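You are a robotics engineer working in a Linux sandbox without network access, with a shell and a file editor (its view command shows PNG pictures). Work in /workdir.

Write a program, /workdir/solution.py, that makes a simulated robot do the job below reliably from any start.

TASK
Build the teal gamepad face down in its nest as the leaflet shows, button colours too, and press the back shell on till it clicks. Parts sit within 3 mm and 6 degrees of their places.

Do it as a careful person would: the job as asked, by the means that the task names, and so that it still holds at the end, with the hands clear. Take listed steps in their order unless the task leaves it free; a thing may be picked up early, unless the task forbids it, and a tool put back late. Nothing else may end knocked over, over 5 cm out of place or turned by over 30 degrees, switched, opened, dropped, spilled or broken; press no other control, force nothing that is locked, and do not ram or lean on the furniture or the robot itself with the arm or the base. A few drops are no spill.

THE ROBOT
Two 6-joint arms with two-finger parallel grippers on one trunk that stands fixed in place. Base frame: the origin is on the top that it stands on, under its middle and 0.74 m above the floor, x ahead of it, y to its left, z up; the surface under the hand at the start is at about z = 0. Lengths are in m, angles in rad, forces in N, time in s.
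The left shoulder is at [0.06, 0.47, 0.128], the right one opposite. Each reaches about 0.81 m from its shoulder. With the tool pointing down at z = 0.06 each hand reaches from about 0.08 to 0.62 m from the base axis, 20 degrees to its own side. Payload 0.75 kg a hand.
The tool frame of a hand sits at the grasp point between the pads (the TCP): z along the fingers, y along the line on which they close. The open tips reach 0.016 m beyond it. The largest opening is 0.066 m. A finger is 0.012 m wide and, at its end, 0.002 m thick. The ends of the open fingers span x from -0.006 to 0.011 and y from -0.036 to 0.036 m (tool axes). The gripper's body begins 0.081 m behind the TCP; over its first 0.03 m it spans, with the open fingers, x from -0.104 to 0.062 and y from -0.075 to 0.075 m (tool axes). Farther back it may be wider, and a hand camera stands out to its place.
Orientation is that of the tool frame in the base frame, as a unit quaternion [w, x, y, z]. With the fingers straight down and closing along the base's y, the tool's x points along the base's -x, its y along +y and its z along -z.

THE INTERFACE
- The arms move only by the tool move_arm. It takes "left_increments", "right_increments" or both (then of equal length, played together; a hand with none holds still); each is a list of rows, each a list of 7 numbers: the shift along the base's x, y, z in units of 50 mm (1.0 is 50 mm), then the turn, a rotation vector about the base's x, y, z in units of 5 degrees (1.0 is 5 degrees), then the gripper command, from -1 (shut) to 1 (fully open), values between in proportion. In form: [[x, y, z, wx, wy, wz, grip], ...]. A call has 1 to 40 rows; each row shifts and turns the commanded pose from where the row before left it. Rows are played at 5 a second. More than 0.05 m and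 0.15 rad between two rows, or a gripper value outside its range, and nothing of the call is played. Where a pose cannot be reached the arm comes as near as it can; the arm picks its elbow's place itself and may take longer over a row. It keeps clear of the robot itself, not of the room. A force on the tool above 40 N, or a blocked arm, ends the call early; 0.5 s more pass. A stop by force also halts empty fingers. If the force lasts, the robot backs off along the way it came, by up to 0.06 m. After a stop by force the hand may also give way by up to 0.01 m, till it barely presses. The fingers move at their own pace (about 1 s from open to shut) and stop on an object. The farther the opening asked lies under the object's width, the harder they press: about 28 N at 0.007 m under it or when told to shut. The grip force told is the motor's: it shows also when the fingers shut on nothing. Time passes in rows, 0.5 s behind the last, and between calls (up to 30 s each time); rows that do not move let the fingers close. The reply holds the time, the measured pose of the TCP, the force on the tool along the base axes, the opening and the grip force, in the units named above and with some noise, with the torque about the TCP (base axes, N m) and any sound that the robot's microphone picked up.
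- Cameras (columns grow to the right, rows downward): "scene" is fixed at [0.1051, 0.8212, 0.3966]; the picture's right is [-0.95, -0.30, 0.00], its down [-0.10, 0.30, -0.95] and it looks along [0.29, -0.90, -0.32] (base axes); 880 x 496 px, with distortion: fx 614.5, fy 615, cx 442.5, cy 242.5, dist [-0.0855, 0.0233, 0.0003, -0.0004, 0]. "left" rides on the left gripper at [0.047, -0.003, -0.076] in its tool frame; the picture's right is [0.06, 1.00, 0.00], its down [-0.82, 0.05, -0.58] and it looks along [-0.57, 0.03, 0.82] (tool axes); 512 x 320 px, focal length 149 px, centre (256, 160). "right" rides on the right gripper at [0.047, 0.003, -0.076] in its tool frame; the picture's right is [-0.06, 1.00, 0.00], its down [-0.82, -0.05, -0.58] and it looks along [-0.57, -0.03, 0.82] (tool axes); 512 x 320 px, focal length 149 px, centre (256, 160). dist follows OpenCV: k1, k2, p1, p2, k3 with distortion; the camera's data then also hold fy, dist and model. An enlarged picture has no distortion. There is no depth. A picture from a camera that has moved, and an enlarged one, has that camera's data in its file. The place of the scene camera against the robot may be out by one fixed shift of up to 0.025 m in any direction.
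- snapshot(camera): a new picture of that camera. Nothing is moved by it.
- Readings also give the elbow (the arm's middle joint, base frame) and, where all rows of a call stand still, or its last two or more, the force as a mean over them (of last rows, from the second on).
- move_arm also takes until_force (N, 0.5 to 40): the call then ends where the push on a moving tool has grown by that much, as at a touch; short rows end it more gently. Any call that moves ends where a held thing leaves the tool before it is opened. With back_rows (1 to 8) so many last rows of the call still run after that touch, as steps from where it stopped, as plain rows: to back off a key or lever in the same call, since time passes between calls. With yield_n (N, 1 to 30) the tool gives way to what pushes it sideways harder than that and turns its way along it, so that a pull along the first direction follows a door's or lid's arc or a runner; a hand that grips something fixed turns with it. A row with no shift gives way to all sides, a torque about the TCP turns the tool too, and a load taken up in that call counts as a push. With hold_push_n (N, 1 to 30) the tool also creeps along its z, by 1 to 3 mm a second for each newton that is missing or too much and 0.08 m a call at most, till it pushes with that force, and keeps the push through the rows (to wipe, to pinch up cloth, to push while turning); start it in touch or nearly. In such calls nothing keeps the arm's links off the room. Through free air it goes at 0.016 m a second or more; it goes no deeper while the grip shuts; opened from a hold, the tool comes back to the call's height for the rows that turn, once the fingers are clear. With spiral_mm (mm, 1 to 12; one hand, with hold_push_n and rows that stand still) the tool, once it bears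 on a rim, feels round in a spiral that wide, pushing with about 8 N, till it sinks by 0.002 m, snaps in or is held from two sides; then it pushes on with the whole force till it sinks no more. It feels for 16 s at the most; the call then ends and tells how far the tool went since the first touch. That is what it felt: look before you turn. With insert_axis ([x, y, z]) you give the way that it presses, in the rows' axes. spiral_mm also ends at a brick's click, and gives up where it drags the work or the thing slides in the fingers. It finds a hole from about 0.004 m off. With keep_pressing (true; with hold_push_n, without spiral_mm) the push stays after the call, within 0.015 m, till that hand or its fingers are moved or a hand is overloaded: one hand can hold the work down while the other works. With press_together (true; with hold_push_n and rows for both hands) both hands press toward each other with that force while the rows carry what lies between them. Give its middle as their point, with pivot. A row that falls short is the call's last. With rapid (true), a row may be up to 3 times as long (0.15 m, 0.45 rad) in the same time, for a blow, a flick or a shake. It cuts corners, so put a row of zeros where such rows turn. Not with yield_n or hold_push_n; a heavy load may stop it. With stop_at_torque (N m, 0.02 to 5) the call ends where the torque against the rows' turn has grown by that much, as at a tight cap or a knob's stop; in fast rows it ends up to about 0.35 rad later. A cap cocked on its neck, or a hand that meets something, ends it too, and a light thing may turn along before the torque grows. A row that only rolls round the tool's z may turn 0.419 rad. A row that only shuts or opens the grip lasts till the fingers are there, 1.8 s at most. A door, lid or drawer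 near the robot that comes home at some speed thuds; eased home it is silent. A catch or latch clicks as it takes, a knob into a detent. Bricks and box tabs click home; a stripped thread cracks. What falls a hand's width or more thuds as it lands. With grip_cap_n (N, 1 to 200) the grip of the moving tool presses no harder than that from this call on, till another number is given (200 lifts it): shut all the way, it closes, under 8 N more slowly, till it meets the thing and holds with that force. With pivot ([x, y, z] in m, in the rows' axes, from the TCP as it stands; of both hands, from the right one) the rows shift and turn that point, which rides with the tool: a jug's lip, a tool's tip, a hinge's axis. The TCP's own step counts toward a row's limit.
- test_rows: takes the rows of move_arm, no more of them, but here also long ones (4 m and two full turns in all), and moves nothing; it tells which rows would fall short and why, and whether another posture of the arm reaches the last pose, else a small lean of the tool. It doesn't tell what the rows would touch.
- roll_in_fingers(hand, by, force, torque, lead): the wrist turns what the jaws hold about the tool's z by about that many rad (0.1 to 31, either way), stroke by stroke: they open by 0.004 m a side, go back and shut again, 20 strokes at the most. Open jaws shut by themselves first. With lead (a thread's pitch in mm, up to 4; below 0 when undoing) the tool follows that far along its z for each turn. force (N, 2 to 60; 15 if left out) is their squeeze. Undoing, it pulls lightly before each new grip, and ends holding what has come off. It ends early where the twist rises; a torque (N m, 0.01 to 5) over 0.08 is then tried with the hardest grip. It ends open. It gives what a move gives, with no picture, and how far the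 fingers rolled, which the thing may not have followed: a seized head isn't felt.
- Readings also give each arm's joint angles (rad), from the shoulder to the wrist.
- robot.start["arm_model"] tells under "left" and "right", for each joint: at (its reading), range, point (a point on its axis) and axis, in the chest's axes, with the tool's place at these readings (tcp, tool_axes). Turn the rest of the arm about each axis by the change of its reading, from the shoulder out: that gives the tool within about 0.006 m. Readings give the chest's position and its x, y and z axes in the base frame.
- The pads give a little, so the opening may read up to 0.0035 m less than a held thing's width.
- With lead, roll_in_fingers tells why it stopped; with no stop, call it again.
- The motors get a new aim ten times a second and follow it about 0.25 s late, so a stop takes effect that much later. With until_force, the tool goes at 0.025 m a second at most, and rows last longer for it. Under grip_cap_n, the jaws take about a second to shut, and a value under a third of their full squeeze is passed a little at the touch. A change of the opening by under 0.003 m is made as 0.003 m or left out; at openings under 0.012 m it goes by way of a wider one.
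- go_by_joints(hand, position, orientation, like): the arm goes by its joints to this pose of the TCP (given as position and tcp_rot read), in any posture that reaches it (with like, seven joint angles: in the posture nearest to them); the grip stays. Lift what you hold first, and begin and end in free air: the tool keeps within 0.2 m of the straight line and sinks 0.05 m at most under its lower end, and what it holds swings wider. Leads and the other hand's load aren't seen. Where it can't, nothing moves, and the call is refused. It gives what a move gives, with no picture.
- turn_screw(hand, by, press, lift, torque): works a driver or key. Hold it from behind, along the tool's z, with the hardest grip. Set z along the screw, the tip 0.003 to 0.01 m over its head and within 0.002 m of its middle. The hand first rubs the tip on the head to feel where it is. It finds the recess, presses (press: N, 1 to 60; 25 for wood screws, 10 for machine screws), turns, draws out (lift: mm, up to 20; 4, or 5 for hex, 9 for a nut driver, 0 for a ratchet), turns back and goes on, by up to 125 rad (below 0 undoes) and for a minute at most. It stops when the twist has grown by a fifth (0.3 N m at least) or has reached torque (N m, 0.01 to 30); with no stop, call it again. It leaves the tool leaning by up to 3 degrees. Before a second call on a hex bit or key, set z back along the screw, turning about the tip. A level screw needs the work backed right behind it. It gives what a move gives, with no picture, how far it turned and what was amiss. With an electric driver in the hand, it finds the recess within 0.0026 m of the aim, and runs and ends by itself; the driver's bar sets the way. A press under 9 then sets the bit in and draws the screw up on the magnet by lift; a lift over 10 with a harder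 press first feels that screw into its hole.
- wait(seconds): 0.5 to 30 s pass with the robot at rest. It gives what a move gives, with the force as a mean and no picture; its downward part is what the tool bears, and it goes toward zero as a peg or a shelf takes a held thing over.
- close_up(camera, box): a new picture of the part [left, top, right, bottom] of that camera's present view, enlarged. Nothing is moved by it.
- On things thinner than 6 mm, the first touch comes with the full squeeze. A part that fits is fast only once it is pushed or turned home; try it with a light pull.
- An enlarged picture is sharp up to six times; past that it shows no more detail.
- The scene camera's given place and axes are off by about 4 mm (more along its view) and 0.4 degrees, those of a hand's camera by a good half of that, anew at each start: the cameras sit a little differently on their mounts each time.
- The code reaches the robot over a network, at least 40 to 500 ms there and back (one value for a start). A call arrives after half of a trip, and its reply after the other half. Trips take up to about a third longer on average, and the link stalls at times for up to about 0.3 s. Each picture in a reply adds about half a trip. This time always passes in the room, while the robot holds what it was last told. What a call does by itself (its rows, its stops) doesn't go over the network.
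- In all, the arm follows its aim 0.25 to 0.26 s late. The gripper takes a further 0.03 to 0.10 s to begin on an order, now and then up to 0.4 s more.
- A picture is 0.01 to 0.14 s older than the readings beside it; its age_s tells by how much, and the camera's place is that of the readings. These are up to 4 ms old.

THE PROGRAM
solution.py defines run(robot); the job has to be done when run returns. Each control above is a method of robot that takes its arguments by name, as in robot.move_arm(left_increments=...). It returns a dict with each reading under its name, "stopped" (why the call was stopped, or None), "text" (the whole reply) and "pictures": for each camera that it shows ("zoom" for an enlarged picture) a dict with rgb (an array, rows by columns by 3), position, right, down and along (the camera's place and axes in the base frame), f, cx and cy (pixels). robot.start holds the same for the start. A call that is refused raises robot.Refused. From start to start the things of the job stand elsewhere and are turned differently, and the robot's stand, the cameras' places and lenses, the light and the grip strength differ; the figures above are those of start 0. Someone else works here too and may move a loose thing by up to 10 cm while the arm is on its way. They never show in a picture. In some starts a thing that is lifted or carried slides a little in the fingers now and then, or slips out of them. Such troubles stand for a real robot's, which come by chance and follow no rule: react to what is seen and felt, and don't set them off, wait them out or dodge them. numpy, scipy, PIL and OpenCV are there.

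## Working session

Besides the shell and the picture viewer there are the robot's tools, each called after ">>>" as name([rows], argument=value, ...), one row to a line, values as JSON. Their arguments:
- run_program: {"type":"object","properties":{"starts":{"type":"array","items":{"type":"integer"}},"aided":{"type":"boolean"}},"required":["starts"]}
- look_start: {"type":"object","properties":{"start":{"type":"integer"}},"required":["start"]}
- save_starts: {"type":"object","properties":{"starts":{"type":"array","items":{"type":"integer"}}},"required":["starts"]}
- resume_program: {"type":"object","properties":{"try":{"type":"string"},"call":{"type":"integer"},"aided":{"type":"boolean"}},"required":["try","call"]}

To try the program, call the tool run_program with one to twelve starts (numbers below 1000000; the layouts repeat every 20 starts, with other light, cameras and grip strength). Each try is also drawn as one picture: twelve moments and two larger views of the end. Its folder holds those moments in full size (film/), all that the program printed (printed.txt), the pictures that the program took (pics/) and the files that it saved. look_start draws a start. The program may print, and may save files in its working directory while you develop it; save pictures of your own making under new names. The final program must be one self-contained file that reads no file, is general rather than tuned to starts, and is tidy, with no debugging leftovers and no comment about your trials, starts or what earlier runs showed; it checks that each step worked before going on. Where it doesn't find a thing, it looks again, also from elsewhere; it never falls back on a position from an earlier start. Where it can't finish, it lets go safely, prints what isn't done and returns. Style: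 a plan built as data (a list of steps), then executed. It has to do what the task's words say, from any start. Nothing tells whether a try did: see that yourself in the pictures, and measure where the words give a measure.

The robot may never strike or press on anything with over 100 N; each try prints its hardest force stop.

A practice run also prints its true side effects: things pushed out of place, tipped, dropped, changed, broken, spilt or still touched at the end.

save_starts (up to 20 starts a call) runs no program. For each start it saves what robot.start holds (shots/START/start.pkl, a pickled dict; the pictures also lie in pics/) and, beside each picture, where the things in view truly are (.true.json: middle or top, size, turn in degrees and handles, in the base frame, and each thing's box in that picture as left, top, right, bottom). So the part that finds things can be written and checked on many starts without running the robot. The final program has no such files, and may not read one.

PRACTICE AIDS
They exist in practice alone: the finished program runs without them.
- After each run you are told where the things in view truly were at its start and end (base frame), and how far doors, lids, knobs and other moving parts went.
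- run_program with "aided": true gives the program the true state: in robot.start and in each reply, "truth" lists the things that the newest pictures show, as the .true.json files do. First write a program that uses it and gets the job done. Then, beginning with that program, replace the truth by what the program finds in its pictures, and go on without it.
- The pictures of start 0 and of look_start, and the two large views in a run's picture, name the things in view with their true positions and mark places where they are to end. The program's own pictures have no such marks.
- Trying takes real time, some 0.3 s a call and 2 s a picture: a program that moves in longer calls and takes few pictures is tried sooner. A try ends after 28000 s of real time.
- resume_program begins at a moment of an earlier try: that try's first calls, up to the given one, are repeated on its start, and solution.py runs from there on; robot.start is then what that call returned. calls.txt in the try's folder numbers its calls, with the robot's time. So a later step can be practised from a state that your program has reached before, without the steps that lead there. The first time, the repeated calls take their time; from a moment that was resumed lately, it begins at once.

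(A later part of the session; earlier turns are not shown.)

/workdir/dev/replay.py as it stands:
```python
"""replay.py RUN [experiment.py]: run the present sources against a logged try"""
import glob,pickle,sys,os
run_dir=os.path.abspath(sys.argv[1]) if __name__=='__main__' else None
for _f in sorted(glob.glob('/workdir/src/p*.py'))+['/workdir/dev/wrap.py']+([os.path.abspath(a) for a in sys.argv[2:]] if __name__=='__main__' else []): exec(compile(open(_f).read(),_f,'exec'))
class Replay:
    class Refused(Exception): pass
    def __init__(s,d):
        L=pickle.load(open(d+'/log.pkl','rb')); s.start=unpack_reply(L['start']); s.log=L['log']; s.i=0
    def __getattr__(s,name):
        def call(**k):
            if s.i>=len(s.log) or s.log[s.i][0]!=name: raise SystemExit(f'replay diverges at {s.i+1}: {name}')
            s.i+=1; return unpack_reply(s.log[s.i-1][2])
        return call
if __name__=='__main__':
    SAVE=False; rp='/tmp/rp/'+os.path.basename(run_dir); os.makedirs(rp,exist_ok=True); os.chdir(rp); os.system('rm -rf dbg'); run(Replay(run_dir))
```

```bash
cd /workdir; cat src/p7_job.py
```

```text
# ---------------------------------------------------------------------------------- job

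# Sights are (distance, slant from the vertical, bearing); a search pass adds where to look, around the nest.
CALIBRATION_SIGHTS = [(210, 30, -50), (190, 35, 20), (190, 25, -120), (170, 40, -70), (230, 30, -20), (230, 30, -90)]
SEARCH_PASSES = [((-150, -10, 125), range(-280, 281, 140), (245, 20, None)),
                 ((-200, -75, 50, 160), range(-350, 351, 140), (230, 15, 120)),
                 ((-150, -10, 125), range(-420, 421, 140), (215, 35, -90))]
INSERTION_SHIFTS = [(0, 0), (0, 0), (1.2, 0), (-1.2, 0), (0, 1.2), (0, -1.2)]
TRIES = 8


class Builder:
    """Does the steps of the plan with both arms."""

    def __init__(self, robot):
        self.robot = robot
        self.arms = [Arm(robot, side) for side in ("left", "right")]
        self.bench = Bench()
        self.parked = set()
        self.setbacks = 0           # in the present step; they make the planner try other grasps and views
        self.chance = np.random.default_rng(0)

    def route(self, arm, goal, exact=False):
        """Move a hand to a pose by a free way; an exact one ends with a leg of its own."""
        stops = choose_route(arm, goal, self.bench.terrain(layer=45))
        legs = [arm.line(start, end, 30) for start, end in zip(stops, stops[1:])]
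        if exact and len(legs) > 1:
            arm.follow(np.concatenate(legs[:-1]))
            arm.slide_to(goal, 12)
        elif legs:
            arm.follow(np.concatenate(legs))

    def park(self, arm):
        if arm not in self.parked:
            self.route(arm, hand_pose((260, 370 * arm.sign, 190), -20 * arm.sign, 0))
            self.parked.add(arm)

    def travel(self, arm, goal, exact=False):
        """Move a hand to a pose, with the other one out of its way."""
        for other in self.arms:
            if other is not arm:
                self.park(other)
        self.parked.discard(arm)
        self.route(arm, goal, exact)

    def visits(self, point, sights, arms=None):
        """Bring a camera to each sight (distance, slant, bearing) of a point that is in reach; yields its arm."""
        for distance, slant, bearing in sights:
            if bearing is None and self.setbacks > 1:
                bearing = self.chance.uniform(-180, 180)
            terrain = self.bench.terrain()
            options = [(*choose_viewpoint(arm, point, distance, slant, bearing, terrain), arm) for arm in arms or self.arms]
            hand, _, arm = min(options, key=lambda option: option[1] + 0.5 * (option[2] in self.parked))
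            if hand is not None:
                arm.grip = WIDEST
                self.travel(arm, hand)
                yield arm

    # ---- getting to know the robot and the bench

    def calibrate(self):
        """Measure each arm's camera mount and joint offsets on the front shell."""
        bench, sightings = self.bench, []
        for arm in self.arms:
            for x, y in ((270, 70), (220, 0), (330, 130), (180, 150)):
                self.travel(arm, hand_pose((x, y * arm.sign, 190), -25 * arm.sign, -10))
                fit = bench.spot_shell(arm.look(grid((0, 600), (-600, 600))))
                if fit.quality > 0.55 and self.measure_fingers(arm):
                    break
            else:
                raise Trouble(f"the {arm.side} camera does not find the front shell")
            if bench.shell is None:
                bench.shell = level(fit.pose)
            pose, whites = fit.pose, []
            sights = [(distance, slant, bearing * arm.sign) for distance, slant, bearing in CALIBRATION_SIGHTS]
            for _ in chain([arm], self.visits(apply(bench.shell, (-22, 0, RIM)), sights, [arm])):
                view = arm.look(bench.shell_model.corners(pose, 14))
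                fit = refine(bench.shell_model, pose, view, (6, 4, *FINE), belief(pose, 10, 3))
                if fit.quality > 0.6:
                    sightings.append((arm, arm.angles, inv(view.camera) @ fit.pose))
                    floor = view.sample(view.project(apply(fit.pose, grid(range(-2, 10, 2), range(-8, 9, 2), FLOOR)))[None])
                    whites.append(np.median(floor[0], 0))
                    pose = bench.shell = fit_arms(self.arms, sightings, bench.shell)
                if len(whites) == 5:
                    break
            if len(whites) < 3:
                raise Trouble(f"the {arm.side} arm could not be calibrated")
            arm.balance = 1 / np.median([white / white.mean() for white in whites], 0)

    def measure_fingers(self, arm):
        """Find where the camera sits against the fingertips."""
        fits = []
        for opening in (54, 36):
            arm.set_grip(opening)
            view = arm.look(apply(arm.pose, grid((-16, 12), (-opening / 2 - 14, opening / 2 + 14))))
            view.camera, view.covers, view.rgb = arm.mount, [], 16 * np.sqrt(view.rgb)
            fits.append(refine(fingers_model(arm.opening), np.eye(4), view, (6, 4, 2, 1, 0.5, 0.5), belief(np.eye(4), 3, 0.2)))
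        good = [gap(fit.pose, np.eye(4)) for fit in fits if fit.quality > 0.75]
        if good:
            arm.mount = inv(moved(np.eye(4), np.mean(good, 0))) @ arm.mount
        return bool(good)

    def find_leaflet(self):
        bench = self.bench
        for y in (0, -120, 120):
            for arm in self.visits(apply(bench.shell, (190, y, 45)), [(290, 45, 0), (250, 35, 20)]):
                fit = bench.spot_leaflet(arm.look(apply(bench.shell, grid((150, 240), (y - 260, y + 260), 45))))
                if fit.quality > 0.65 and fit.count > 90:
                    bench.leaflet = fit.pose
                    return
        raise Trouble("the leaflet is not to be found")

    def read_leaflet(self):
        """Give each button the hole that the leaflet shows for its colour; two views must agree."""
        bench, readings = self.bench, []
        sights = [(250, 55, 0), (290, 60, 15), (220, 50, -15), (330, 65, 0), (190, 45, 0), (370, 65, -10)]
        for arm in self.visits(apply(bench.leaflet, DIAMOND), sights):
            colours = bench.read_colours(arm.look(apply(bench.leaflet, DIAMOND + grid((-30, 30), (-30, 30)))))
            if colours and colours in readings:
                for hole, colour in colours.items():
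                    bench.parts[f"{colour} button"].seat = pose_of((*BUTTON_HOLES[hole], FLOOR - STEM_LENGTH))
                print("The leaflet shows:", colours)
                return
            readings.append(colours)
        raise Trouble("the button colours in the leaflet can't be made out")

    def search(self, wanted, near, passes):
        """Look over the bench, nearest places first, until the wanted parts have been seen well."""
        bench = self.bench
        for xs, ys, sight in passes:
            spots = list(apply(bench.shell, grid(xs, ys, 10)))
            while spots and any(part.score < SURE for part in wanted):
                near = spots.pop(int(np.argmin(np.linalg.norm((spots - near) * [1, 1.3, 0], axis=1))))
                for arm in self.visits(near, [sight]):
                    bench.scan(arm.look(near + grid((-85, 85), (-85, 85))))

    def survey(self):
        start = [arm for arm in self.arms if arm not in self.parked][0].pose[:3, 3]
        for part in self.bench.parts.values():
            part.lose(self.bench.shell[:3, 3])
        self.search(self.bench.parts.values(), start, SEARCH_PASSES[:1])
        self.bench.sort_twins()

    def confirm(self, part):
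        """Look at the part from close by; tells whether it is about where it was thought to be."""
        model = part.model
        middle, distance = apply(part.pose, model.middle), 115 + model.radius
        facing = heading_of(-part.pose[:3, 2]) if 25 < tilt_of(part.pose) < 65 else None
        best = Fit(part.pose)
        for arm in self.visits(middle, [(distance, 25, facing), (distance + 30, 5, None), (distance + 20, 35, 90)]):
            fit = self.bench.identify(part, arm.look(model.corners(part.pose, 25)))
            best = fit if fit.score > best.score else best
            if best.score > SURE:
                break
        if best.score < DOUBTFUL + 0.05:
            part.lose(middle)
            return False
        part.pose, part.score = best.pose, best.score
        return True

    def locate(self, part):
        """See the part from close by; where it isn't there, search for it."""
        for search_pass in SEARCH_PASSES:
            if part.pose is not None and self.confirm(part):
                return
            self.search([part], part.last_place, [search_pass])
        if part.pose is None or not self.confirm(part):
            raise Trouble(f"the {part.name} is not to be found")

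    def see_shell(self, arm, covers=()):
        """The front shell's pose as this arm finds it from where it is, or None."""
        bench = self.bench
        if bench.closed():
            return None
        view = bench.shell_view(arm.look(bench.shell_model.corners(bench.shell, 6)), covers)
        fit = track(bench.shell_model, view, belief(bench.shell, (3, 3, 1.5), (0.4, 0.4, 1.5)), 8)
        if fit.quality > 0.5 and fit.count > 40:
            bench.shell = level(fit.pose)
            return fit.pose
        return None

    def find_shell(self):
        """Look for the front shell afresh, in case that its board has been shifted."""
        bench = self.bench
        for arm in self.visits(apply(bench.shell, (-22, 0, RIM)), [(210, 20, None), (290, 20, None)]):
            if self.see_shell(arm) is not None:
                return
            fit = bench.spot_shell(arm.look(bench.shell_model.corners(bench.shell, 110)))
            shift = gap(fit.pose, bench.shell)
            if fit.quality > 0.55 and fit.count > 150 and norm(shift[:3]) < 130 and norm(shift[3:]) < 0.6:
                bench.shell = level(fit.pose)

    # ---- handling the parts

    def pick(self, part):
        """Take the part up; gives the transfer that is then under way."""
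        bench, model = self.bench, part.model
        terrain = bench.terrain(without=part)
        holds = [replace(hold, cost=hold.cost + self.chance.uniform(0, 1.5 * self.setbacks))
                 for arm in self.arms for hold in holds_on(part, arm, terrain)]
        load = plan_transfer(part, holds, self.arms, bench)
        hold, arm = load.hold, load.hold.arm
        hand = part.pose @ hold.grasp
        arm.grip = hold.opening
        self.travel(arm, raised(hand, apply(part.pose, model.points)[:, 2].max() + 20 - hand[2, 3]), exact=True)
        view = bench.part_view(arm.look(model.corners(part.pose, 10)), part)
        fit = track(model, view, belief(part.pose, (5, 5, 2), 3), 7)
        if fit.quality < 0.5:
            raise Trouble(f"the {part.name} is no longer where it was")
        part.pose = fit.pose
        if arm.descend(part.pose @ hold.grasp) > 2.5:
            arm.rise(25)
            raise Trouble(f"something is in the way of the fingers at the {part.name}")
        arm.set_grip(0)
        if not arm.holds(hold.width):
            arm.set_grip(hold.opening)
            arm.rise(30)
            raise Trouble(f"the fingers missed the {part.name}")
        planned = inv(hold.grasp)
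        load.held = moved(planned, gap(inv(arm.pose) @ part.pose, planned) * [1, 0, 1, 0, 1, 0])
        arm.load = load
        part.lose(hand[:3, 3])
        arm.rise(15 + part.entry)
        if part.lifted:
            self.measure_turn(arm)
        return arm.load

    def measure_load(self, arm):
        """Find how the part sits in the fingers now; gives the view, or None if it can't be made out."""
        load, model = arm.load, arm.load.part.model
        view = arm.look(model.corners(arm.pose @ load.held, 9))
        hand = arm.pose
        expected = hand @ load.held
        fit = track(model, view, belief(expected, (1.5, 0.6, 1), (1, 1.5, 3), hand[:3, :3]), 3)
        if fit.quality < 0.8:
            swung = hand @ turned(Y, np.arange(-30, 31, 10)) @ load.held
            slid = track(model, view, belief(expected, (5, 0.6, 5), (2, 15, 4), hand[:3, :3]), 7, swung)
            fit = slid if slid.quality > fit.quality + 0.12 and slid.found > 1.25 * fit.found else fit
        if fit.quality < 0.45:
            return None
        load.held = inv(hand) @ (fit.pose if load.part.ways == 1 else spun_like(fit.pose, expected))
        return view

    def measure_turn(self, arm):
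        """Find how a part is turned that shows this only when lifted, and plan its carry anew."""
        load, part = arm.load, arm.load.part
        view = self.measure_load(arm)
        if view is None:
            raise Trouble(f"the {part.name} can't be made out in the fingers")
        pose = arm.pose @ load.held
        fits = [refine(part.lifted, start, view, FINE[2:], belief(start, 0.5, (1, 1, 4)))
                for start in pose @ turned(Z, np.arange(-45, 45, 5))]
        turn = inv(pose) @ spun_like(pose, max(fits, key=lambda fit: fit.quality).pose)
        load.held = load.held @ turn
        hold = replace(load.hold, grasp=inv(turn) @ load.hold.grasp)
        arm.load = replace(plan_transfer(part, [hold], self.arms, self.bench), held=load.held)

    def measure_shell(self, arm, hover):
        """The front shell's pose as this arm finds it, from as near to a pose as the load allows."""
        bench, load = self.bench, arm.load
        shifts = grid((0, -40, 40, -80, 80), (0, -40, 40, -80, 80), 12)
        shifts[0] = 0
        hands = pose_of(shifts) @ hover
        usable = arm.reaches(hands) & (free_room(arm, hands, bench.terrain()) >= 8) | ~shifts.any(1)

        def merit(hand):
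            view = bench.shell_view(arm.preview(hand), [(load.part.model.solids, hand @ load.held)])
            return min(150, len(visible_edges(bench.shell_model, bench.shell, view)[0])) - 0.6 * norm(gap(hand, hover))

        for hand in sorted(hands[usable], key=merit, reverse=True)[:3]:
            if norm(gap(hand, arm.pose) * [1, 1, 1, 99, 99, 99]) > 10:
                self.travel(arm, hand, exact=True)
            shell = self.see_shell(arm, [(load.part.model.solids, arm.pose @ load.held)])
            if shell is not None:
                return shell
        raise Trouble("the front shell is not where it was")

    def insert(self, load):
        """Set the held part into its seat and let go; where it catches, try again a little to each side."""
        part, arm = load.part, load.hold.arm
        seat, hover = inv(self.bench.shell) @ raised(load.target, -part.release), part.entry + 18
        depth = part.release - 1.5
        for attempt, (ahead, aside) in enumerate(INSERTION_SHIFTS):
            shell = self.measure_shell(arm, raised(self.bench.shell @ seat @ inv(load.held), hover))
            above = raised(shell @ seat @ inv(load.held), hover)
            if norm(gap(above, arm.pose)[:3]) > 12:
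                self.travel(arm, above, exact=True)
            seen = self.measure_load(arm)
            slip = gap(inv(load.held), load.hold.grasp)
            if seen is None or np.degrees(norm(slip[3:5])) > 15:
                raise Trouble(f"the {part.name} has shifted in the fingers")
            goal = shell @ seat @ inv(load.held)
            across = unit(goal[:3, 1] * (X + Y))
            goal = pose_of(ahead * np.cross(across, Z) + aside * across) @ goal
            height = depth + arm.descend(raised(goal, depth), part.entry + 1 - depth)
            if height < min(max(part.release + 1.3, part.entry / 2) + 0.3 * attempt, part.entry - 1):
                self.let_go(arm)
                return
            arm.rise(hover - height)
        raise Trouble(f"the {part.name} does not go into its place")

    def let_go(self, arm):
        load, arm.load = arm.load, None
        load.part.pose = arm.pose @ load.held
        arm.set_grip(min(load.hold.width + 5, WIDEST))
        arm.rise(max(10, apply(load.part.pose, load.part.model.points)[:, 2].max() + 18 - arm.pose[2, 3]))

    def set_down(self, load):
        arm = load.hold.arm
        self.travel(arm, raised(load.target @ inv(load.held), 25), exact=True)
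        self.measure_load(arm)
        if arm.descend(raised(load.target @ inv(load.held), -1), 4) > 12:
            arm.rise(20)
            raise Trouble(f"something is in the way under the {load.part.name}")
        self.let_go(arm)

    def check(self, part, arm):
        """Make sure that the part sits in its seat: more slanting views must show that than deny it."""
        bench, model, votes = self.bench, part.model, 0
        middle = pose_of(model.middle)
        sights = [(150 + model.radius, 35, bearing) for bearing in (None, 60 * arm.sign, -60 * arm.sign, -130 * arm.sign)]
        for _ in self.visits(apply(bench.shell @ part.seat, model.middle), sights, [arm]):
            shell = self.see_shell(arm, [(model.solids, bench.shell @ part.seat)])
            seat = (bench.shell if shell is None else shell) @ part.seat
            view = bench.part_view(arm.look(model.corners(seat, 8)), part)
            fit = track(model, view, belief(seat, 1.5, 4), 5)
            error = gap(fit.pose @ middle, seat @ middle)
            sight = unit((seat @ middle)[:3, 3] - view.camera[:3, 3])
            across, along = norm(np.cross(error[:3], sight)), abs(error[:3] @ sight)
            askew = np.degrees(max(norm(error[3:5]), abs(error[5]) * (part.ways == 1)))
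            if fit.quality > 0.5:
                votes += 1 if across < (3 if shell is None else 1.7) and along < 4 and askew < 4.5 else -1
            if votes > 0:
                part.seated = True
                return
        raise Trouble(f"the {part.name} does not sit right")

    def clear_hands(self):
        """Set down what is still held, and give up the place of what has slipped out."""
        for arm in self.arms:
            load = arm.load
            if load:
                arm.set_grip(0)
                if arm.holds(load.hold.width):
                    load.target = plan_set_down(load, self.arms, self.bench)
                    self.set_down(load)
                else:
                    load.part.lose(arm.pose[:3, 3])
                    arm.load = None

    def recover(self):
        self.clear_hands()
        if self.bench.leaflet is not None and not self.bench.closed():
            self.find_shell()

    # ---- the steps of the assembly

    def install(self, name):
        part = self.bench.parts[name]
        for arm in self.arms:
            arm.clicked = False
        while part.stopovers < 8:
            self.locate(part)
            load = self.pick(part)
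            if load.final:
                self.insert(load)
                return self.check(part, load.hold.arm)
            self.set_down(load)
            part.stopovers += 1
        raise Trouble(f"the {name} can't be brought within reach of its place")

    def press_home(self, name):
        """Press the part down with shut fingers until it clicks; if it won't, have it set on anew."""
        part = self.bench.parts[name]
        if not part.seated:
            self.install(name)
        for spot in LABEL + grid([0], (0, 15, -15)):
            place = apply(self.bench.shell @ part.seat, spot)
            hands = hand_pose(place, *(a.ravel() for a in np.meshgrid(np.arange(-180, 180, 15), (0, -5, -10, -15))))
            arm = min(self.arms, key=lambda arm: strain(arm, hands).min())
            hand = hands[strain(arm, hands).argmin()]
            arm.grip = 0
            self.travel(arm, raised(hand, 25), exact=True)
            arm.set_grip(0)
            height = arm.descend(raised(hand, -4), 8) - 4
            if height < part.entry - 3 and not arm.clicked:
                arm.press()
            arm.rise(30)
            if any(arm.clicked for arm in self.arms):
                print(f"The {name} has clicked home.")
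                return
        part.seated = False
        raise Trouble(f"the {name} does not click home")

    def stand_clear(self):
        self.clear_hands()
        for arm in sorted(self.arms, key=lambda arm: arm.pose[2, 3]):
            self.park(arm)

    def attempt(self, action, *arguments):
        """Do a step, recovering and starting over after trouble; tells whether it got done."""
        for self.setbacks in range(TRIES):
            try:
                if self.setbacks:
                    self.recover()
                getattr(self, action)(*arguments)
                return True
            except (Trouble, self.robot.Refused) as trouble:
                print(f"Trouble: {trouble}.")
        return False


PLAN = [
    ("calibrate",),
    ("find_leaflet",),
    ("read_leaflet",),
    ("survey",),
    ("install", "red button"),
    ("install", "yellow button"),
    ("install", "blue button"),
    ("install", "green button"),
    ("install", "cross"),
    ("install", "left pad"),
    ("install", "right pad"),
    ("install", "left motor"),
    ("install", "right motor"),
    ("install", "main board"),
    ("install", "battery"),
    ("install", "back shell"),
    ("press_home", "back shell"),
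]


def run(robot):
    builder = Builder(robot)
    for done, step in enumerate(PLAN):
        if not builder.attempt(*step):
            print("Not done:", "; ".join(" ".join(step).replace("_", " ") for step in PLAN[done:]))
            break
    if not builder.attempt("stand_clear"):
        print("Not done: the hands are not clear of the work.")
```

```bash
cd /workdir; cat dev/wrap.py; cat dev/lv.py; cat dev/dv.py; ls runs | tail -20
```

```text
# ===== dev wrapper =====
import pickle, time, traceback, sys, os
np.set_printoptions(precision=2, suppress=True, linewidth=200)
LOG = []; DBG = []; SAVE = True
def ps(T): return f"{T[:3,3].round(1)} tilt {tilt_of(T):.1f} yaw {heading_of(T[:3,0]):.1f}"
def pack(r):
    r = dict(r)
    if r.get('pictures'):
        r['pictures'] = {k: {**p, 'rgb': cv2.imencode('.png', p['rgb'], [cv2.IMWRITE_PNG_COMPRESSION, 1])[1]} for k, p in r['pictures'].items()}
    return r
def unpack_reply(r):
    r = dict(r)
    if r.get('pictures'):
        r['pictures'] = {k: {**p, 'rgb': cv2.imdecode(p['rgb'], 1)} for k, p in r['pictures'].items()}
    return r
class Logged:
    def __init__(s, robot): s.r = robot; s.start = robot.start; s.Refused = robot.Refused; s.t = 0
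    def __getattr__(s, name):
        if name.startswith('__'): raise AttributeError(name)
        def call(**k):
            if s.t > 2300: raise TimeoutError('dev time limit')
            r = getattr(s.r, name)(**k); LOG.append((name, k, pack(r))); s.t = r.get('time_s', s.t)
            if r.get('stopped'): say('STOPPED', r['stopped'])
            if r.get('heard'): say('HEARD', r['heard'])
            return r
        return call
    def __reduce__(s): return (str, ('robot',))
ROBOT = None
_print = print; LINES = []
def say(*a): LINES.append(' '.join(map(str, (f"[{len(LOG)} {ROBOT.t if ROBOT else 0:.0f}s]", *a))))
def print(*a, **k):
    if ROBOT: say('>>>', *a); _print(f"[{len(LOG)}]", *a, **k)
    else: _print(*a, **k)
def draw(view, items, s=1, gam=0.7, text=''):
    im = (255*np.clip(view.rgb[..., ::-1]/255, 0, 1)**gam).astype(np.uint8); im = cv2.resize(im, None, fx=s, fy=s, interpolation=cv2.INTER_CUBIC)
    for model, pose in items:
        if isinstance(model, list):
            for so in model:
                h = cv2.convexHull(np.round(np.clip(view.project(apply(pose, so.points))*s-0.5, -4000, 4000)*8).astype(np.int32)); cv2.polylines(im, [h], True, (0, 200, 255), 1, cv2.LINE_AA, 3)
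            continue
        e, a = visible_edges(model, pose, view)
        if len(e) == 0: continue
        sc = view.scale_at(apply(pose, model.middle))
        n, t, st = match_edges(e, a, pose, view, max(2, .4*sc)); uv = view.project(apply(pose, e['at'])); miss = abs(((t-uv)*n).sum(1))
        for p, m, w in zip(uv, miss, st): cv2.circle(im, tuple(np.round((p*s-0.5)*8).astype(int)), 6, (0, 255, 0) if m < max(.8, .2*sc) and w > 0.3 else (255, 0, 255), -1, cv2.LINE_AA, 3)
    cv2.putText(im, text, (3, 14), 0, 0.45, (0, 255, 255), 1)
    return im
_look = Arm.look
VIEWS = {}; LOOKS = []
def look(self, *a, **k):
    v = _look(self, *a, **k); v.call = len(LOG); v.arm = self.side; v.angles = self.angles
    B = BUILDER.bench
    LOOKS.append(dict(call=v.call, who=who(), arm=self.side, camera=v.camera, hand=self.pose, opening=self.opening, balance=self.balance, shell=B.shell, leaflet=B.leaflet,
                      offsets=self.offsets, mount=self.mount, angles=self.angles, grip=self.grip,
                      parts={n: (p.pose, p.score, p.seated, p.seat) for n, p in B.parts.items()}))
    return v
Arm.look = look
_refine = refine
def refine(model, pose, view, *a, **k):
    f = _refine(model, pose, view, *a, **k)
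    for v in [view]:
        if hasattr(v, 'call'):
            key = (v.call, id(model))
            if key not in VIEWS or VIEWS[key][0] < f.quality:
                VIEWS[key] = (f.quality, cv2.imencode('.jpg', draw(v, [(model, f.pose)], text=f"{v.call} {v.arm[0]} q{f.quality:.2f} n{f.count} {ps(f.pose)}"), [1, 88])[1])
    return f
_run = globals().get("run")
def run(robot):
    global ROBOT
    t = time.time(); ROBOT = Logged(robot)
    try: globals().get('experiment', _run)(ROBOT)
    except Exception: traceback.print_exc(file=sys.stdout)
    finally:
        if SAVE: pickle.dump(dict(start=pack(robot.start), log=LOG), open('log.pkl', 'wb'))
        pickle.dump(KEEP, open('keep.pkl', 'wb')); pickle.dump(LOOKS, open('looks.pkl', 'wb'))
        os.makedirs('dbg', exist_ok=True); seen = {}
        for (c, _), (q, b) in VIEWS.items():
            seen[c] = seen.get(c, -1)+1; open(f'dbg/{c:04d}_{seen[c]}.jpg', 'wb').write(b.tobytes())
        print('sim', round(ROBOT.t), 'real', round(time.time()-t), 'cpu', round(time.process_time())); open('dev.txt', 'w').write('\n'.join(LINES)+'\n')

def _wrap(cls, name, after=None, before=None):
    f = getattr(cls, name) if cls else globals()[name]
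    def g(*a, **k):
        if before: before(*a, **k)
        r = f(*a, **k)
        if after: after(r, *a, **k)
        return r
    setattr(cls, name, g) if cls else globals().__setitem__(name, g)
D6 = np.array([1, 1, 1, 57.3, 57.3, 57.3])
def gs(g): return str((g*D6).round(1))
def hs(h): return f"az {heading_of(np.cross(h[:3,1], Z)):.0f} lean {(180-tilt_of(h))*np.sign(h[2,0]):.0f}"
def who(): return next((fr.function for fr in inspect.stack(0)[2:9] if fr.function in ('search', 'find_shell', 'pick', 'measure_load', 'see_shell', 'check', 'confirm', 'insert', 'set_down', 'press_home')), '')
import inspect
KEEP = []
_wrap(Builder, '__init__', lambda r, s, robot: globals().__setitem__('BUILDER', s))
_wrap(Builder, 'calibrate', lambda r, s: say('shell', ps(s.bench.shell)))
_wrap(Builder, 'survey', lambda r, s: say('survey', *[f"{n}:{p.score:.2f}" for n, p in s.bench.parts.items()]))
_wrap(Builder, 'install', before=lambda s, n: say('=====', n))
_wrap(Builder, 'press_home', before=lambda s, n: say('===== press'))
_wrap(Builder, 'confirm', lambda r, s, p: say('located', ps(p.pose), f"s{p.score:.2f}") if r else say('not confirmed', p.last_place.round()))
_wrap(None, 'plan_transfer', lambda t, p, *a: say('plan', t.hold.arm.side, 'final' if t.final else f'RELAY {t.target[:3,3].round()}', f"c{t.cost:.1f} w{t.hold.width} o{t.hold.opening}", 'pick', hs(p.pose@t.hold.grasp) if p.pose is not None else '-', 'put', hs(t.target@t.hold.grasp), f"q3 {t.hold.arm.chain.inverse(t.target@t.hold.grasp)[2]:.2f}"))
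_wrap(Arm, 'set_grip', lambda r, s, o: o == 0 and say(f'  grip {s.opening:.1f}'))
_wrap(Builder, 'measure_turn', lambda r, s, a: say('  turn', ps(a.pose@a.load.held)))
STEPS = []
_wrap(Arm, 'slide_to', lambda r, s, g, *a: STEPS.append((gap(s.pose, g)[2], s.push, s.pose)))
def _desc(r, s, g, entry=0):
    say(f'  down {who()} left {r:.1f}', gs(gap(s.pose, g)), ' '.join(f"{gap(p, g)[2]:.1f}/{norm(gap(p, g)[:2]):.1f}/{f:.0f}" for _, f, p in STEPS))
_wrap(Arm, 'descend', _desc, before=lambda *a: STEPS.clear())
_wrap(Arm, 'press', lambda r, s: say('  press', s.clicked, ' '.join(f"{p[2,3]:.1f}/{f:.0f}" for _, f, p in STEPS)), before=lambda *a: STEPS.clear())
def _keep(f, m, v, prior, *a):
    if not hasattr(v, 'arm'): return
    w = who(); arm = [a for a in BUILDER.arms if a.side == v.arm][0]; g = gap(f.pose, prior[0]); extra = ''
    if w == 'measure_load': g = np.r_[g[:3] @ arm.pose[:3, :3], g[3:] @ arm.pose[:3, :3]]
    if w == 'check':
        e = gap(f.pose@pose_of(m.middle), prior[0]@pose_of(m.middle))[:3]; sg = unit(apply(prior[0], m.middle)-v.camera[:3, 3]); extra = f"across {norm(np.cross(e, sg)):.1f} along {e@sg:.1f}"
    say(f'  {w} q{f.quality:.2f} n{f.count}', gs(g), extra)
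    names = [n for n, p in BUILDER.bench.parts.items() if m is p.model]
    KEEP.append(dict(call=v.call, who=w, name=names[0] if names else 'shell', arm=v.arm, camera=v.camera, hand=arm.pose, opening=arm.opening,
                     balance=arm.balance, prior=prior[0], pose=f.pose, q=f.quality, shell=BUILDER.bench.shell))
_wrap(None, 'track', _keep)
from replay import *
from replay import _print
sys.path.insert(0,'/workdir')
_L={}
def log(run):
    if run not in _L: _L.clear(); _L[run]=pickle.load(open(f'/workdir/runs/{run}/log.pkl','rb'))['log']
    return _L[run]
def pic(run,c): return unpack_reply(log(run)[c-1][2])['pictures']['zoom']
def kept(run,test=lambda k:True):
    for k in pickle.load(open(f'/workdir/runs/{run}/keep.pkl','rb')):
        if test(k): yield k,View(pic(run,k['call']),k['camera'],k['balance'],[(fingers_model(round(k['opening'])).solids,k['hand'])])
def sheet(ims,cols=3,scale=1):
    ims=[cv2.resize(i,None,fx=scale,fy=scale,interpolation=cv2.INTER_AREA) for i in ims]; ims+=[ims[0]*0]*(-len(ims)%cols)
    if os.path.exists('/workdir/v/a.png'): os.remove('/workdir/v/a.png')
    cv2.imwrite('/workdir/v/a.png',np.vstack([np.hstack(ims[k:k+cols]) for k in range(0,len(ims),cols)]))

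_K={}
def looks(run):
    if run not in _K: _K[run]={k['call']:k for k in pickle.load(open(f'/workdir/runs/{run}/looks.pkl','rb'))}
    return _K[run]
_B=[]
def state(run,c):
    """bench and view as they were at call c"""
    k=looks(run)[c]
    if not _B: _B.append(Bench())
    B=_B[0]; B.shell=k['shell']; B.leaflet=k['leaflet']
    for n,(pose,score,seated,seat) in k['parts'].items():
        p=B.parts[n]; p.pose,p.score,p.seated,p.seat=pose,score,seated,seat
    return B,View(pic(run,c),k['camera'],k['balance'],[(fingers_model(round(k['opening'])).solids,k['hand'])])
def builder(run,c):
    class R: start=unpack_reply(pickle.load(open(f'/workdir/runs/{run}/log.pkl','rb'))['start'])
    b=Builder(R); B,v=state(run,c); b.bench=B
    for k in sorted(looks(run)):
        if k<=c:
            L=looks(run)[k]; a=[a for a in b.arms if a.side==L['arm']][0]
            a.offsets,a.mount,a.angles,a.opening,a.grip=L['offsets'],L['mount'],L['angles'],L['opening'],L['grip']
    return b,v
"""dv.py RUN COLS call[_k] ... : debug overlays (or raw views)"""
from lv import *
from replay import _print
run=sys.argv[1]; ims=[]
for a in sys.argv[3:]:
    c,k=(a.split('_')+['0'])[:2]; c=int(c)
    f=f'/workdir/runs/{run}/dbg/{c:04d}_{k}.jpg'
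    if os.path.exists(f): ims.append(cv2.imread(f))
    elif c in looks(run): B,v=state(run,c); ims.append(draw(v,[],text=str(c)))
    else: _print('no',c)
sheet(ims,int(sys.argv[2]))
014_start0
014_start1
014_start7
015_start3
015_start8
016_start8
017_start8
018_start20
018_start23
018_start33
019_start21
019_start22
019_start24
019_start27
019_start29
019_start30
019_start32
019_start35
019_start36
019_start40
```

```bash
cd /workdir; sed -n '/===== right motor/,$p' runs/019_start22/dev.txt | cut -c1-220 | head -120
```

```text
[306 514s] ===== right motor
[312 525s] located [ 148.9 -146.4    0.3] tilt 3.8 yaw 89.7 s0.67
[312 525s] plan right final c1.1 w22 o34.0 pick az 135 lean -8 put az 44 lean -5 q3 2.06
[315 531s]   pick q0.33 n230 [ 0.8  1.2 -1.   2.1 -3.4 -1.3] 
[315 531s] >>> Trouble: the right motor is no longer where it was.
[317 534s]   see_shell q0.97 n272 [ 0.8  1.1  0.3 -0.1  0.  -0.1] 
[317 534s] ===== right motor
[323 549s] located [ 150.  -149.2   -0.2] tilt 6.1 yaw 79.0 s0.64
[323 549s] plan right final c1.5 w22 o34.0 pick az 139 lean -4 put az 59 lean -10 q3 2.13
[326 555s]   pick q0.34 n228 [-0.1  0.9 -1.3 -0.  -0.3  2.6] 
[326 555s] >>> Trouble: the right motor is no longer where it was.
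[328 558s]   see_shell q0.99 n272 [-0.1 -0.1  0.5 -0.1 -0.1  0. ] 
[328 558s] ===== right motor
[332 571s] located [ 154.3 -147.7    4.7] tilt 17.7 yaw 80.7 s0.75
[332 571s] plan right final c3.4 w22 o34.0 pick az 171 lean -3 put az 89 lean -20 q3 2.23
[335 580s]   pick q0.74 n220 [ 2.7 -0.6  0.9  1.2 -9.  -0.1] 
[344 600s]   down pick left -0.9 [19.3 -0.8 -0.9 -0.3  0.3 -0.1] 23.7/22.8/-4 16.3/20.7/4 12.7/20.5/3 9.5/21.0/4 6.7/21.7/3 6.5/21.6/-2 2.5/19.5/3 3.1/22.2/-2 -0.9/19.3/4
[345 601s]   grip 0.0
[347 605s] >>> Trouble: the fingers missed the right motor.
[349 607s]   see_shell q0.96 n250 [-0.4 -0.8 -0.4 -0.1 -0.2  0. ] 
[349 607s] ===== right motor
[351 614s] located [ 153.8 -146.7    4.8] tilt 19.2 yaw 83.2 s0.77
[351 614s] plan right final c2.1 w22 o34.0 pick az 7 lean 2 put az -76 lean 20 q3 2.21
[354 618s]   pick q0.72 n165 [-0.5 -0.   2.1 -0.3 -1.3  0.1] 
[358 623s]   down pick left -0.5 [-0.3 -0.7 -0.5  0.   0.2 -0.4] 13.8/0.9/5 7.2/0.3/4 1.9/0.4/4 -0.5/0.7/4
[360 626s]   grip 20.5
[364 634s]   see_shell q1.00 n145 [ 1.7 -0.5 -0.8 -0.4  0.1 -0.1] 
[365 634s]   measure_load q0.76 n154 [-0.4  0.1  0.8 -0.1 -3.5 -0.2] 
[365 634s]   measure_load q0.80 n153 [-1.6 -0.4  1.7  0.7 -5.4  1.6] 
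[372 643s]   down insert left 1.8 [ 0.7  1.5  1.8  0.9  0.1 -0.5] 15.3/1.6/4 10.3/0.5/4 8.6/0.9/5 7.7/1.1/7 4.1/1.2/8 1.8/1.6/16
[376 650s]   see_shell q1.00 n201 [ 0.4  0.2 -0.2 -0.5 -0.2 -0. ] 
[377 650s]   check q0.83 n201 [ 0.4 -0.5  0.5 -2.  -0.9 -1.1] across 0.5 along -0.2
[377 650s] ===== main board
[379 653s] located [ 369.7 -283.5   32.7] tilt 1.6 yaw -0.6 s0.78
[379 653s] plan right final c0.7 w34.6 o46.6 pick az 89 lean -2 put az 89 lean -0 q3 1.65
[381 662s]   pick q0.91 n258 [-0.3 -0.  -0.1 -0.5  0.9  0. ] 
[385 667s]   down pick left -0.1 [-0.6 -0.1 -0.1 -0.  -0.   0. ] 10.6/2.0/4 5.1/0.2/4 2.0/0.4/4 -0.1/0.6/4
[387 669s]   grip 33.4
[391 675s]   see_shell q1.00 n147 [-1.4  2.2  0.   0.   0.1  0.1] 
[394 680s]   measure_load q0.86 n218 [-0.7 -0.4  1.1  0.3 -0.3 -0. ] 
[403 689s]   down insert left 5.1 [ 1.9  2.7  4.5  0.5 -0.7 -0.3] 22.5/1.3/3 15.6/1.2/5 11.1/0.5/3 10.8/0.7/2 9.6/0.2/2 7.1/0.9/8 6.8/1.9/4 5.1/2.2/16
[407 694s]   see_shell q0.97 n169 [ 0.2 -1.1  0.6 -0.1 -0.3  0. ] 
[408 694s]   check q0.86 n259 [ 3.7  4.2  2.8 -0.3 -9.8  0.3] across 7.3 along -0.7
[410 701s]   see_shell q0.84 n184 [-0.3 -0.4  0.6 -0.3 -0.4  0.1] 
[411 701s]   check q0.84 n258 [ 3.9  3.9  2.4 -0.1 -9.7  0.1] across 7.0 along -2.0
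[413 706s]   see_shell q0.80 n180 [ 0.4  0.1  0.4 -0.3 -0.6 -0.1] 
[414 706s]   check q0.80 n258 [ 3.9  4.   2.6 -0.2 -9.5  0.2] across 7.3 along -0.0
[416 712s]   see_shell q0.89 n202 [-0.4  0.6  0.7 -0.1  0.3  0.1] 
[417 712s]   check q0.63 n264 [  3.2   4.3   1.7   0.7 -10.1  -0.1] across 6.8 along -1.2
[417 712s] >>> Trouble: the main board does not sit right.
[419 714s]   see_shell q0.76 n274 [-0.   0.   0.3 -0.1 -0.   0. ] 
[419 714s] ===== main board
[423 725s] located [287.9 -94.8  38.8] tilt 11.2 yaw -0.4 s0.71
[423 725s] plan right final c1.4 w54.6 o66.0 pick az -0 lean 4 put az -1 lean 15 q3 1.51
[425 739s]   pick q0.74 n225 [ 0.7 -0.   0.2 -0.5  1.   0.1] 
[430 745s]   down pick left -0.5 [-0.1 -0.  -0.8  0.3 -0.2  0. ] 12.3/1.6/3 5.8/1.3/4 2.3/1.1/5 -0.5/0.2/10
[432 748s]   grip 53.6
[436 754s]   see_shell q0.40 n121 [-4.6 -2.6  0.6  0.1  0.1 -0.4] 
[439 757s]   see_shell q0.07 n159 [ 4.   7.5 -1.1  0.   0.  -0.7] 
[442 760s]   see_shell q0.12 n193 [-8.   4.4 -0.   0.  -0.1  0.2] 
[442 760s] >>> Trouble: the front shell is not where it was.
[443 762s]   grip 53.6
[446 771s]   measure_load q0.62 n196 [ 3.5  0.   1.2  0.4  0.6 -0.1] 
[446 771s]   measure_load q0.64 n195 [ 3.5 -0.   1.2  0.4  0.9 -0.1] 
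[450 776s]   down set_down left 16.3 [ 2.4  1.4 16.5  0.4 -1.   0. ] 20.9/2.5/6 17.5/0.7/10 16.3/2.7/17
[451 778s] >>> Trouble: something is in the way under the main board.
[452 779s]   grip 53.6
[455 782s]   measure_load q0.66 n195 [-0.3 -0.1  0.1 -0.1 -2.2 -0. ] 
[455 782s]   measure_load q0.66 n195 [-0.3 -0.1  0.1 -0.2 -2.8 -0. ] 
[458 786s]   down set_down left 17.0 [ 3.5  2.2 17.4  0.3 -1.  -0. ] 17.2/3.6/11 17.0/3.3/12
[459 788s] >>> Trouble: something is in the way under the main board.
[460 789s]   grip 53.6
[463 792s]   measure_load q0.65 n194 [-0.2 -0.   0.1  0.2 -3.5 -0. ] 
[463 792s]   measure_load q0.64 n195 [-0.1  0.1 -0.   0.3 -5.3  0. ] 
[467 799s]   down set_down left 18.9 [ 4.7  1.4 19.6  0.7 -1.5  0.7] 15.8/4.5/10 19.6/2.4/4 18.9/2.5/23
[468 801s] >>> Trouble: something is in the way under the main board.
[469 802s]   grip 53.6
[472 805s]   measure_load q0.65 n193 [-0.6  0.   0.3 -0.1 -6.7 -0.1] 
[472 805s]   measure_load q0.69 n194 [-0.5  0.   0.  -0.1 -8.2 -0.1] 
[475 812s]   down set_down left 16.8 [ 5.4 -0.2 18.5  0.3 -1.7  0.3] 21.6/1.5/-2 16.8/4.0/21
[476 814s] >>> Trouble: something is in the way under the main board.
[477 815s]   grip 53.6
[480 818s]   measure_load q0.54 n197 [-0.6 -0.   0.6 -0.1 -6.3  0. ] 
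[480 818s]   measure_load q0.64 n198 [-0.3  0.   0.3  0.  -8.6 -0. ] 
[483 825s]   down set_down left 15.4 [ 5.   0.1 16.8  0.1 -1.1 -0.6] 24.2/2.0/-2 15.4/3.6/11
[484 827s] >>> Trouble: something is in the way under the main board.
[485 828s]   grip 53.6
[488 832s]   measure_load q0.61 n197 [-0.4  0.   0.1 -0.  -5.1 -0. ] 
[488 832s]   measure_load q0.62 n198 [-0.3  0.1 -0.1  0.1 -6.5  0. ] 
[492 840s]   down set_down left 14.5 [ 2.4  0.8 15.   0.1 -1.2  0.2] 21.3/1.9/4 16.0/2.3/9 14.5/2.3/17
[493 842s] >>> Trouble: something is in the way under the main board.
[493 842s] >>> Not done: install main board; install battery; install back shell; press home back shell
[494 843s]   grip 53.6
[497 847s]   measure_load q0.52 n196 [-0.4  0.   0.2 -0.1 -6.  -0. ] 
[497 847s]   measure_load q0.51 n196 [-0.3  0.   0.1 -0.1 -6.9 -0. ] 
[500 854s]   down set_down left 16.1 [ 3.   0.5 16.4 -0.4 -0.8  0.6] 20.9/2.3/5 16.1/2.4/9
[501 857s] >>> Trouble: something is in the way under the main board.
[502 858s]   grip 53.6
[502 858s] >>> Trouble: there is no room to set the main board down.
[503 859s]   grip 53.6
[503 859s] >>> Trouble: there is no room to set the main board down.
[504 860s]   grip 53.6
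[504 860s] >>> Trouble: there is no room to set the main board down.
[505 861s]   grip 53.6
[505 861s] >>> Trouble: there is no room to set the main board down.
[506 862s]   grip 53.6
[506 862s] >>> Trouble: there is no room to set the main board down.
[507 863s]   grip 53.6
[507 863s] >>> Trouble: there is no room to set the main board down.
[508 864s]   grip 53.6
[508 864s] >>> Trouble: there is no room to set the main board down.
[508 864s] >>> Not done: the hands are not clear of the work.
[508 864s] >>> sim 864 real 1637 cpu 140
```

```bash
cd /workdir/dev; python3 dv.py 019_start22 3 391 394 408 411 414 417 423 425 436; grep -h "down insert" ../runs/019_start*/dev.txt | wc -l; for s in 21 22 24 27 29 30 32 35 36 40; do echo "-- $s"; sed -n '/===== main board/,/===== battery/p' ../runs/019_start$s/dev.txt | grep -E "down insert|check|measure_load|plan" | cut -c1-200 | head -8; done
```

```text
141
-- 21
[471 774s] plan right final c0.7 w54.6 o66.0 pick az -0 lean 0 put az -0 lean -0 q3 1.26
[484 790s]   measure_load q0.65 n202 [ 0.4 -0.   0.9  0.2  0.5  0.2] 
[484 790s]   measure_load q0.66 n202 [ 0.4 -0.   0.9  0.2  0.5  0.2] 
[492 799s]   down insert left 0.7 [-0.   0.   0.7  0.  -0.1  0. ] 17.9/1.3/3 13.4/0.9/2 11.2/0.8/2 9.4/1.2/-0 7.0/0.9/2 3.2/0.5/2 0.7/0.1/10
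[497 804s]   check q0.77 n248 [ 0.1  0.  -0.8 -0.1 -0.8  0.5] across 0.2 along 0.8
-- 22
[379 653s] plan right final c0.7 w34.6 o46.6 pick az 89 lean -2 put az 89 lean -0 q3 1.65
[394 680s]   measure_load q0.86 n218 [-0.7 -0.4  1.1  0.3 -0.3 -0. ] 
[403 689s]   down insert left 5.1 [ 1.9  2.7  4.5  0.5 -0.7 -0.3] 22.5/1.3/3 15.6/1.2/5 11.1/0.5/3 10.8/0.7/2 9.6/0.2/2 7.1/0.9/8 6.8/1.9/4 5.1/2.2/16
[408 694s]   check q0.86 n259 [ 3.7  4.2  2.8 -0.3 -9.8  0.3] across 7.3 along -0.7
[411 701s]   check q0.84 n258 [ 3.9  3.9  2.4 -0.1 -9.7  0.1] across 7.0 along -2.0
[414 706s]   check q0.80 n258 [ 3.9  4.   2.6 -0.2 -9.5  0.2] across 7.3 along -0.0
[417 712s]   check q0.63 n264 [  3.2   4.3   1.7   0.7 -10.1  -0.1] across 6.8 along -1.2
[423 725s] plan right final c1.4 w54.6 o66.0 pick az -0 lean 4 put az -1 lean 15 q3 1.51
-- 24
[442 833s] plan right final c1.2 w34.6 o46.6 pick az -92 lean -6 put az 90 lean -5 q3 1.03
[456 862s]   measure_load q0.83 n223 [-0.4 -0.4  0.3 -0.  -0.2  0.1] 
[465 874s]   down insert left 0.9 [-0.6 -0.4  1.   0.  -0.3  0.4] 17.6/0.5/3 13.7/0.9/3 11.4/0.2/-1 7.9/0.9/-0 4.4/0.8/-1 3.3/0.8/2 0.9/0.5/8 0.9/0.3/8
[470 880s]   check q0.70 n252 [-0.7 -0.1 -1.4 -0.   0.1  0.4] across 0.9 along 1.3
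-- 27
[388 754s] plan right final c0.7 w34.6 o46.6 pick az 90 lean -0 put az 90 lean -0 q3 1.24
[406 790s] plan right final c0.8 w54.6 o66.0 pick az 1 lean -1 put az -0 lean -0 q3 1.25
[720 1564s] plan right final c7.1 w54.6 o66.0 pick az -178 lean -25 put az 180 lean 25 q3 1.55
-- 29
-- 30
[537 949s] plan right final c0.8 w34.6 o46.6 pick az 90 lean -0 put az 90 lean -0 q3 1.24
[553 974s]   measure_load q0.91 n226 [-0.2 -0.4  1.2 -0.1 -0.2  0.3] 
[560 983s]   down insert left 0.1 [-0.2  0.1  0.1 -0.4  0.4  0. ] 18.1/0.7/4 14.9/0.8/3 8.2/0.8/-1 7.0/0.8/3 5.8/0.6/5 1.2/0.1/4 0.1/0.2/7
[565 990s]   check q0.75 n250 [ 0.2  0.7 -1.2 -0.1  0.3 -0. ] across 0.5 along 1.3
-- 32
[475 805s] plan right final c0.7 w34.6 o46.6 pick az 90 lean -0 put az 90 lean -0 q3 1.25
[490 828s]   measure_load q0.87 n211 [-0.1 -0.4  0.7 -0.2 -0.  -0.3] 
[499 839s]   down insert left 0.2 [ 0.5  0.8  0.4  0.1 -0.4  0.2] 18.6/0.3/3 14.5/0.8/3 12.2/0.4/4 10.2/0.9/3 6.1/0.6/2 2.8/0.1/3 0.8/0.7/6 0.2/0.9/11
[504 846s]   check q0.83 n250 [ 0.2  0.8 -1.1  0.2 -0.  -0.1] across 0.5 along 1.2
-- 35
-- 36
[405 705s] plan right final c0.7 w54.6 o66.0 pick az 1 lean 1 put az 1 lean -0 q3 1.47
[418 724s]   measure_load q0.65 n200 [ 0.4 -0.1  0.8 -0.2  0.4 -0.2] 
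[418 724s]   measure_load q0.66 n200 [ 0.4 -0.1  0.8 -0.2  0.4 -0.2] 
[427 735s]   down insert left 0.6 [ 0.9  0.5  0.5  0.1  0.1 -0. ] 22.5/0.8/3 17.1/1.2/4 13.0/0.7/3 10.4/0.4/4 7.5/1.6/3 5.5/1.8/6 0.7/0.9/5 0.6/0.9/8
[432 740s]   check q0.78 n245 [ 0.3 -0.7 -1.1  0.  -0.6  0.6] across 0.6 along 1.2
-- 40
[401 774s] plan right RELAY [ 155. -276.   20.] c20.8 w54.6 o66.0 pick az -167 lean 7 put az 133 lean 7 q3 2.47
[412 799s]   measure_load q0.74 n178 [-1.1 -0.1 -0.  -0.   0.1 -0.1] 
[412 799s]   measure_load q0.75 n178 [-1.1 -0.1  0.  -0.   0.1 -0.1] 
[424 817s] plan right final c3.0 w54.6 o66.0 pick az -48 lean 23 put az 1 lean -20 q3 0.82
[437 845s]   measure_load q0.66 n195 [ 1.1  0.1  0.1  0.2 -0.3 -0.3] 
[437 845s]   measure_load q0.66 n195 [ 1.1  0.1  0.1  0.2 -0.3 -0.3] 
[446 858s]   down insert left 0.3 [ 0.3  0.5 -0.2 -0.3 -0.3  0.1] 21.4/2.6/-3 16.3/1.6/3 14.3/0.8/2 10.3/0.8/-1 10.1/0.4/3 6.6/0.5/3 3.3/0.7/4 0.3/0.5/8
[451 863s]   check q0.77 n246 [ 0.2  0.2 -0.6 -0.1 -1.2 -0. ] across 0.2 along 0.8
```

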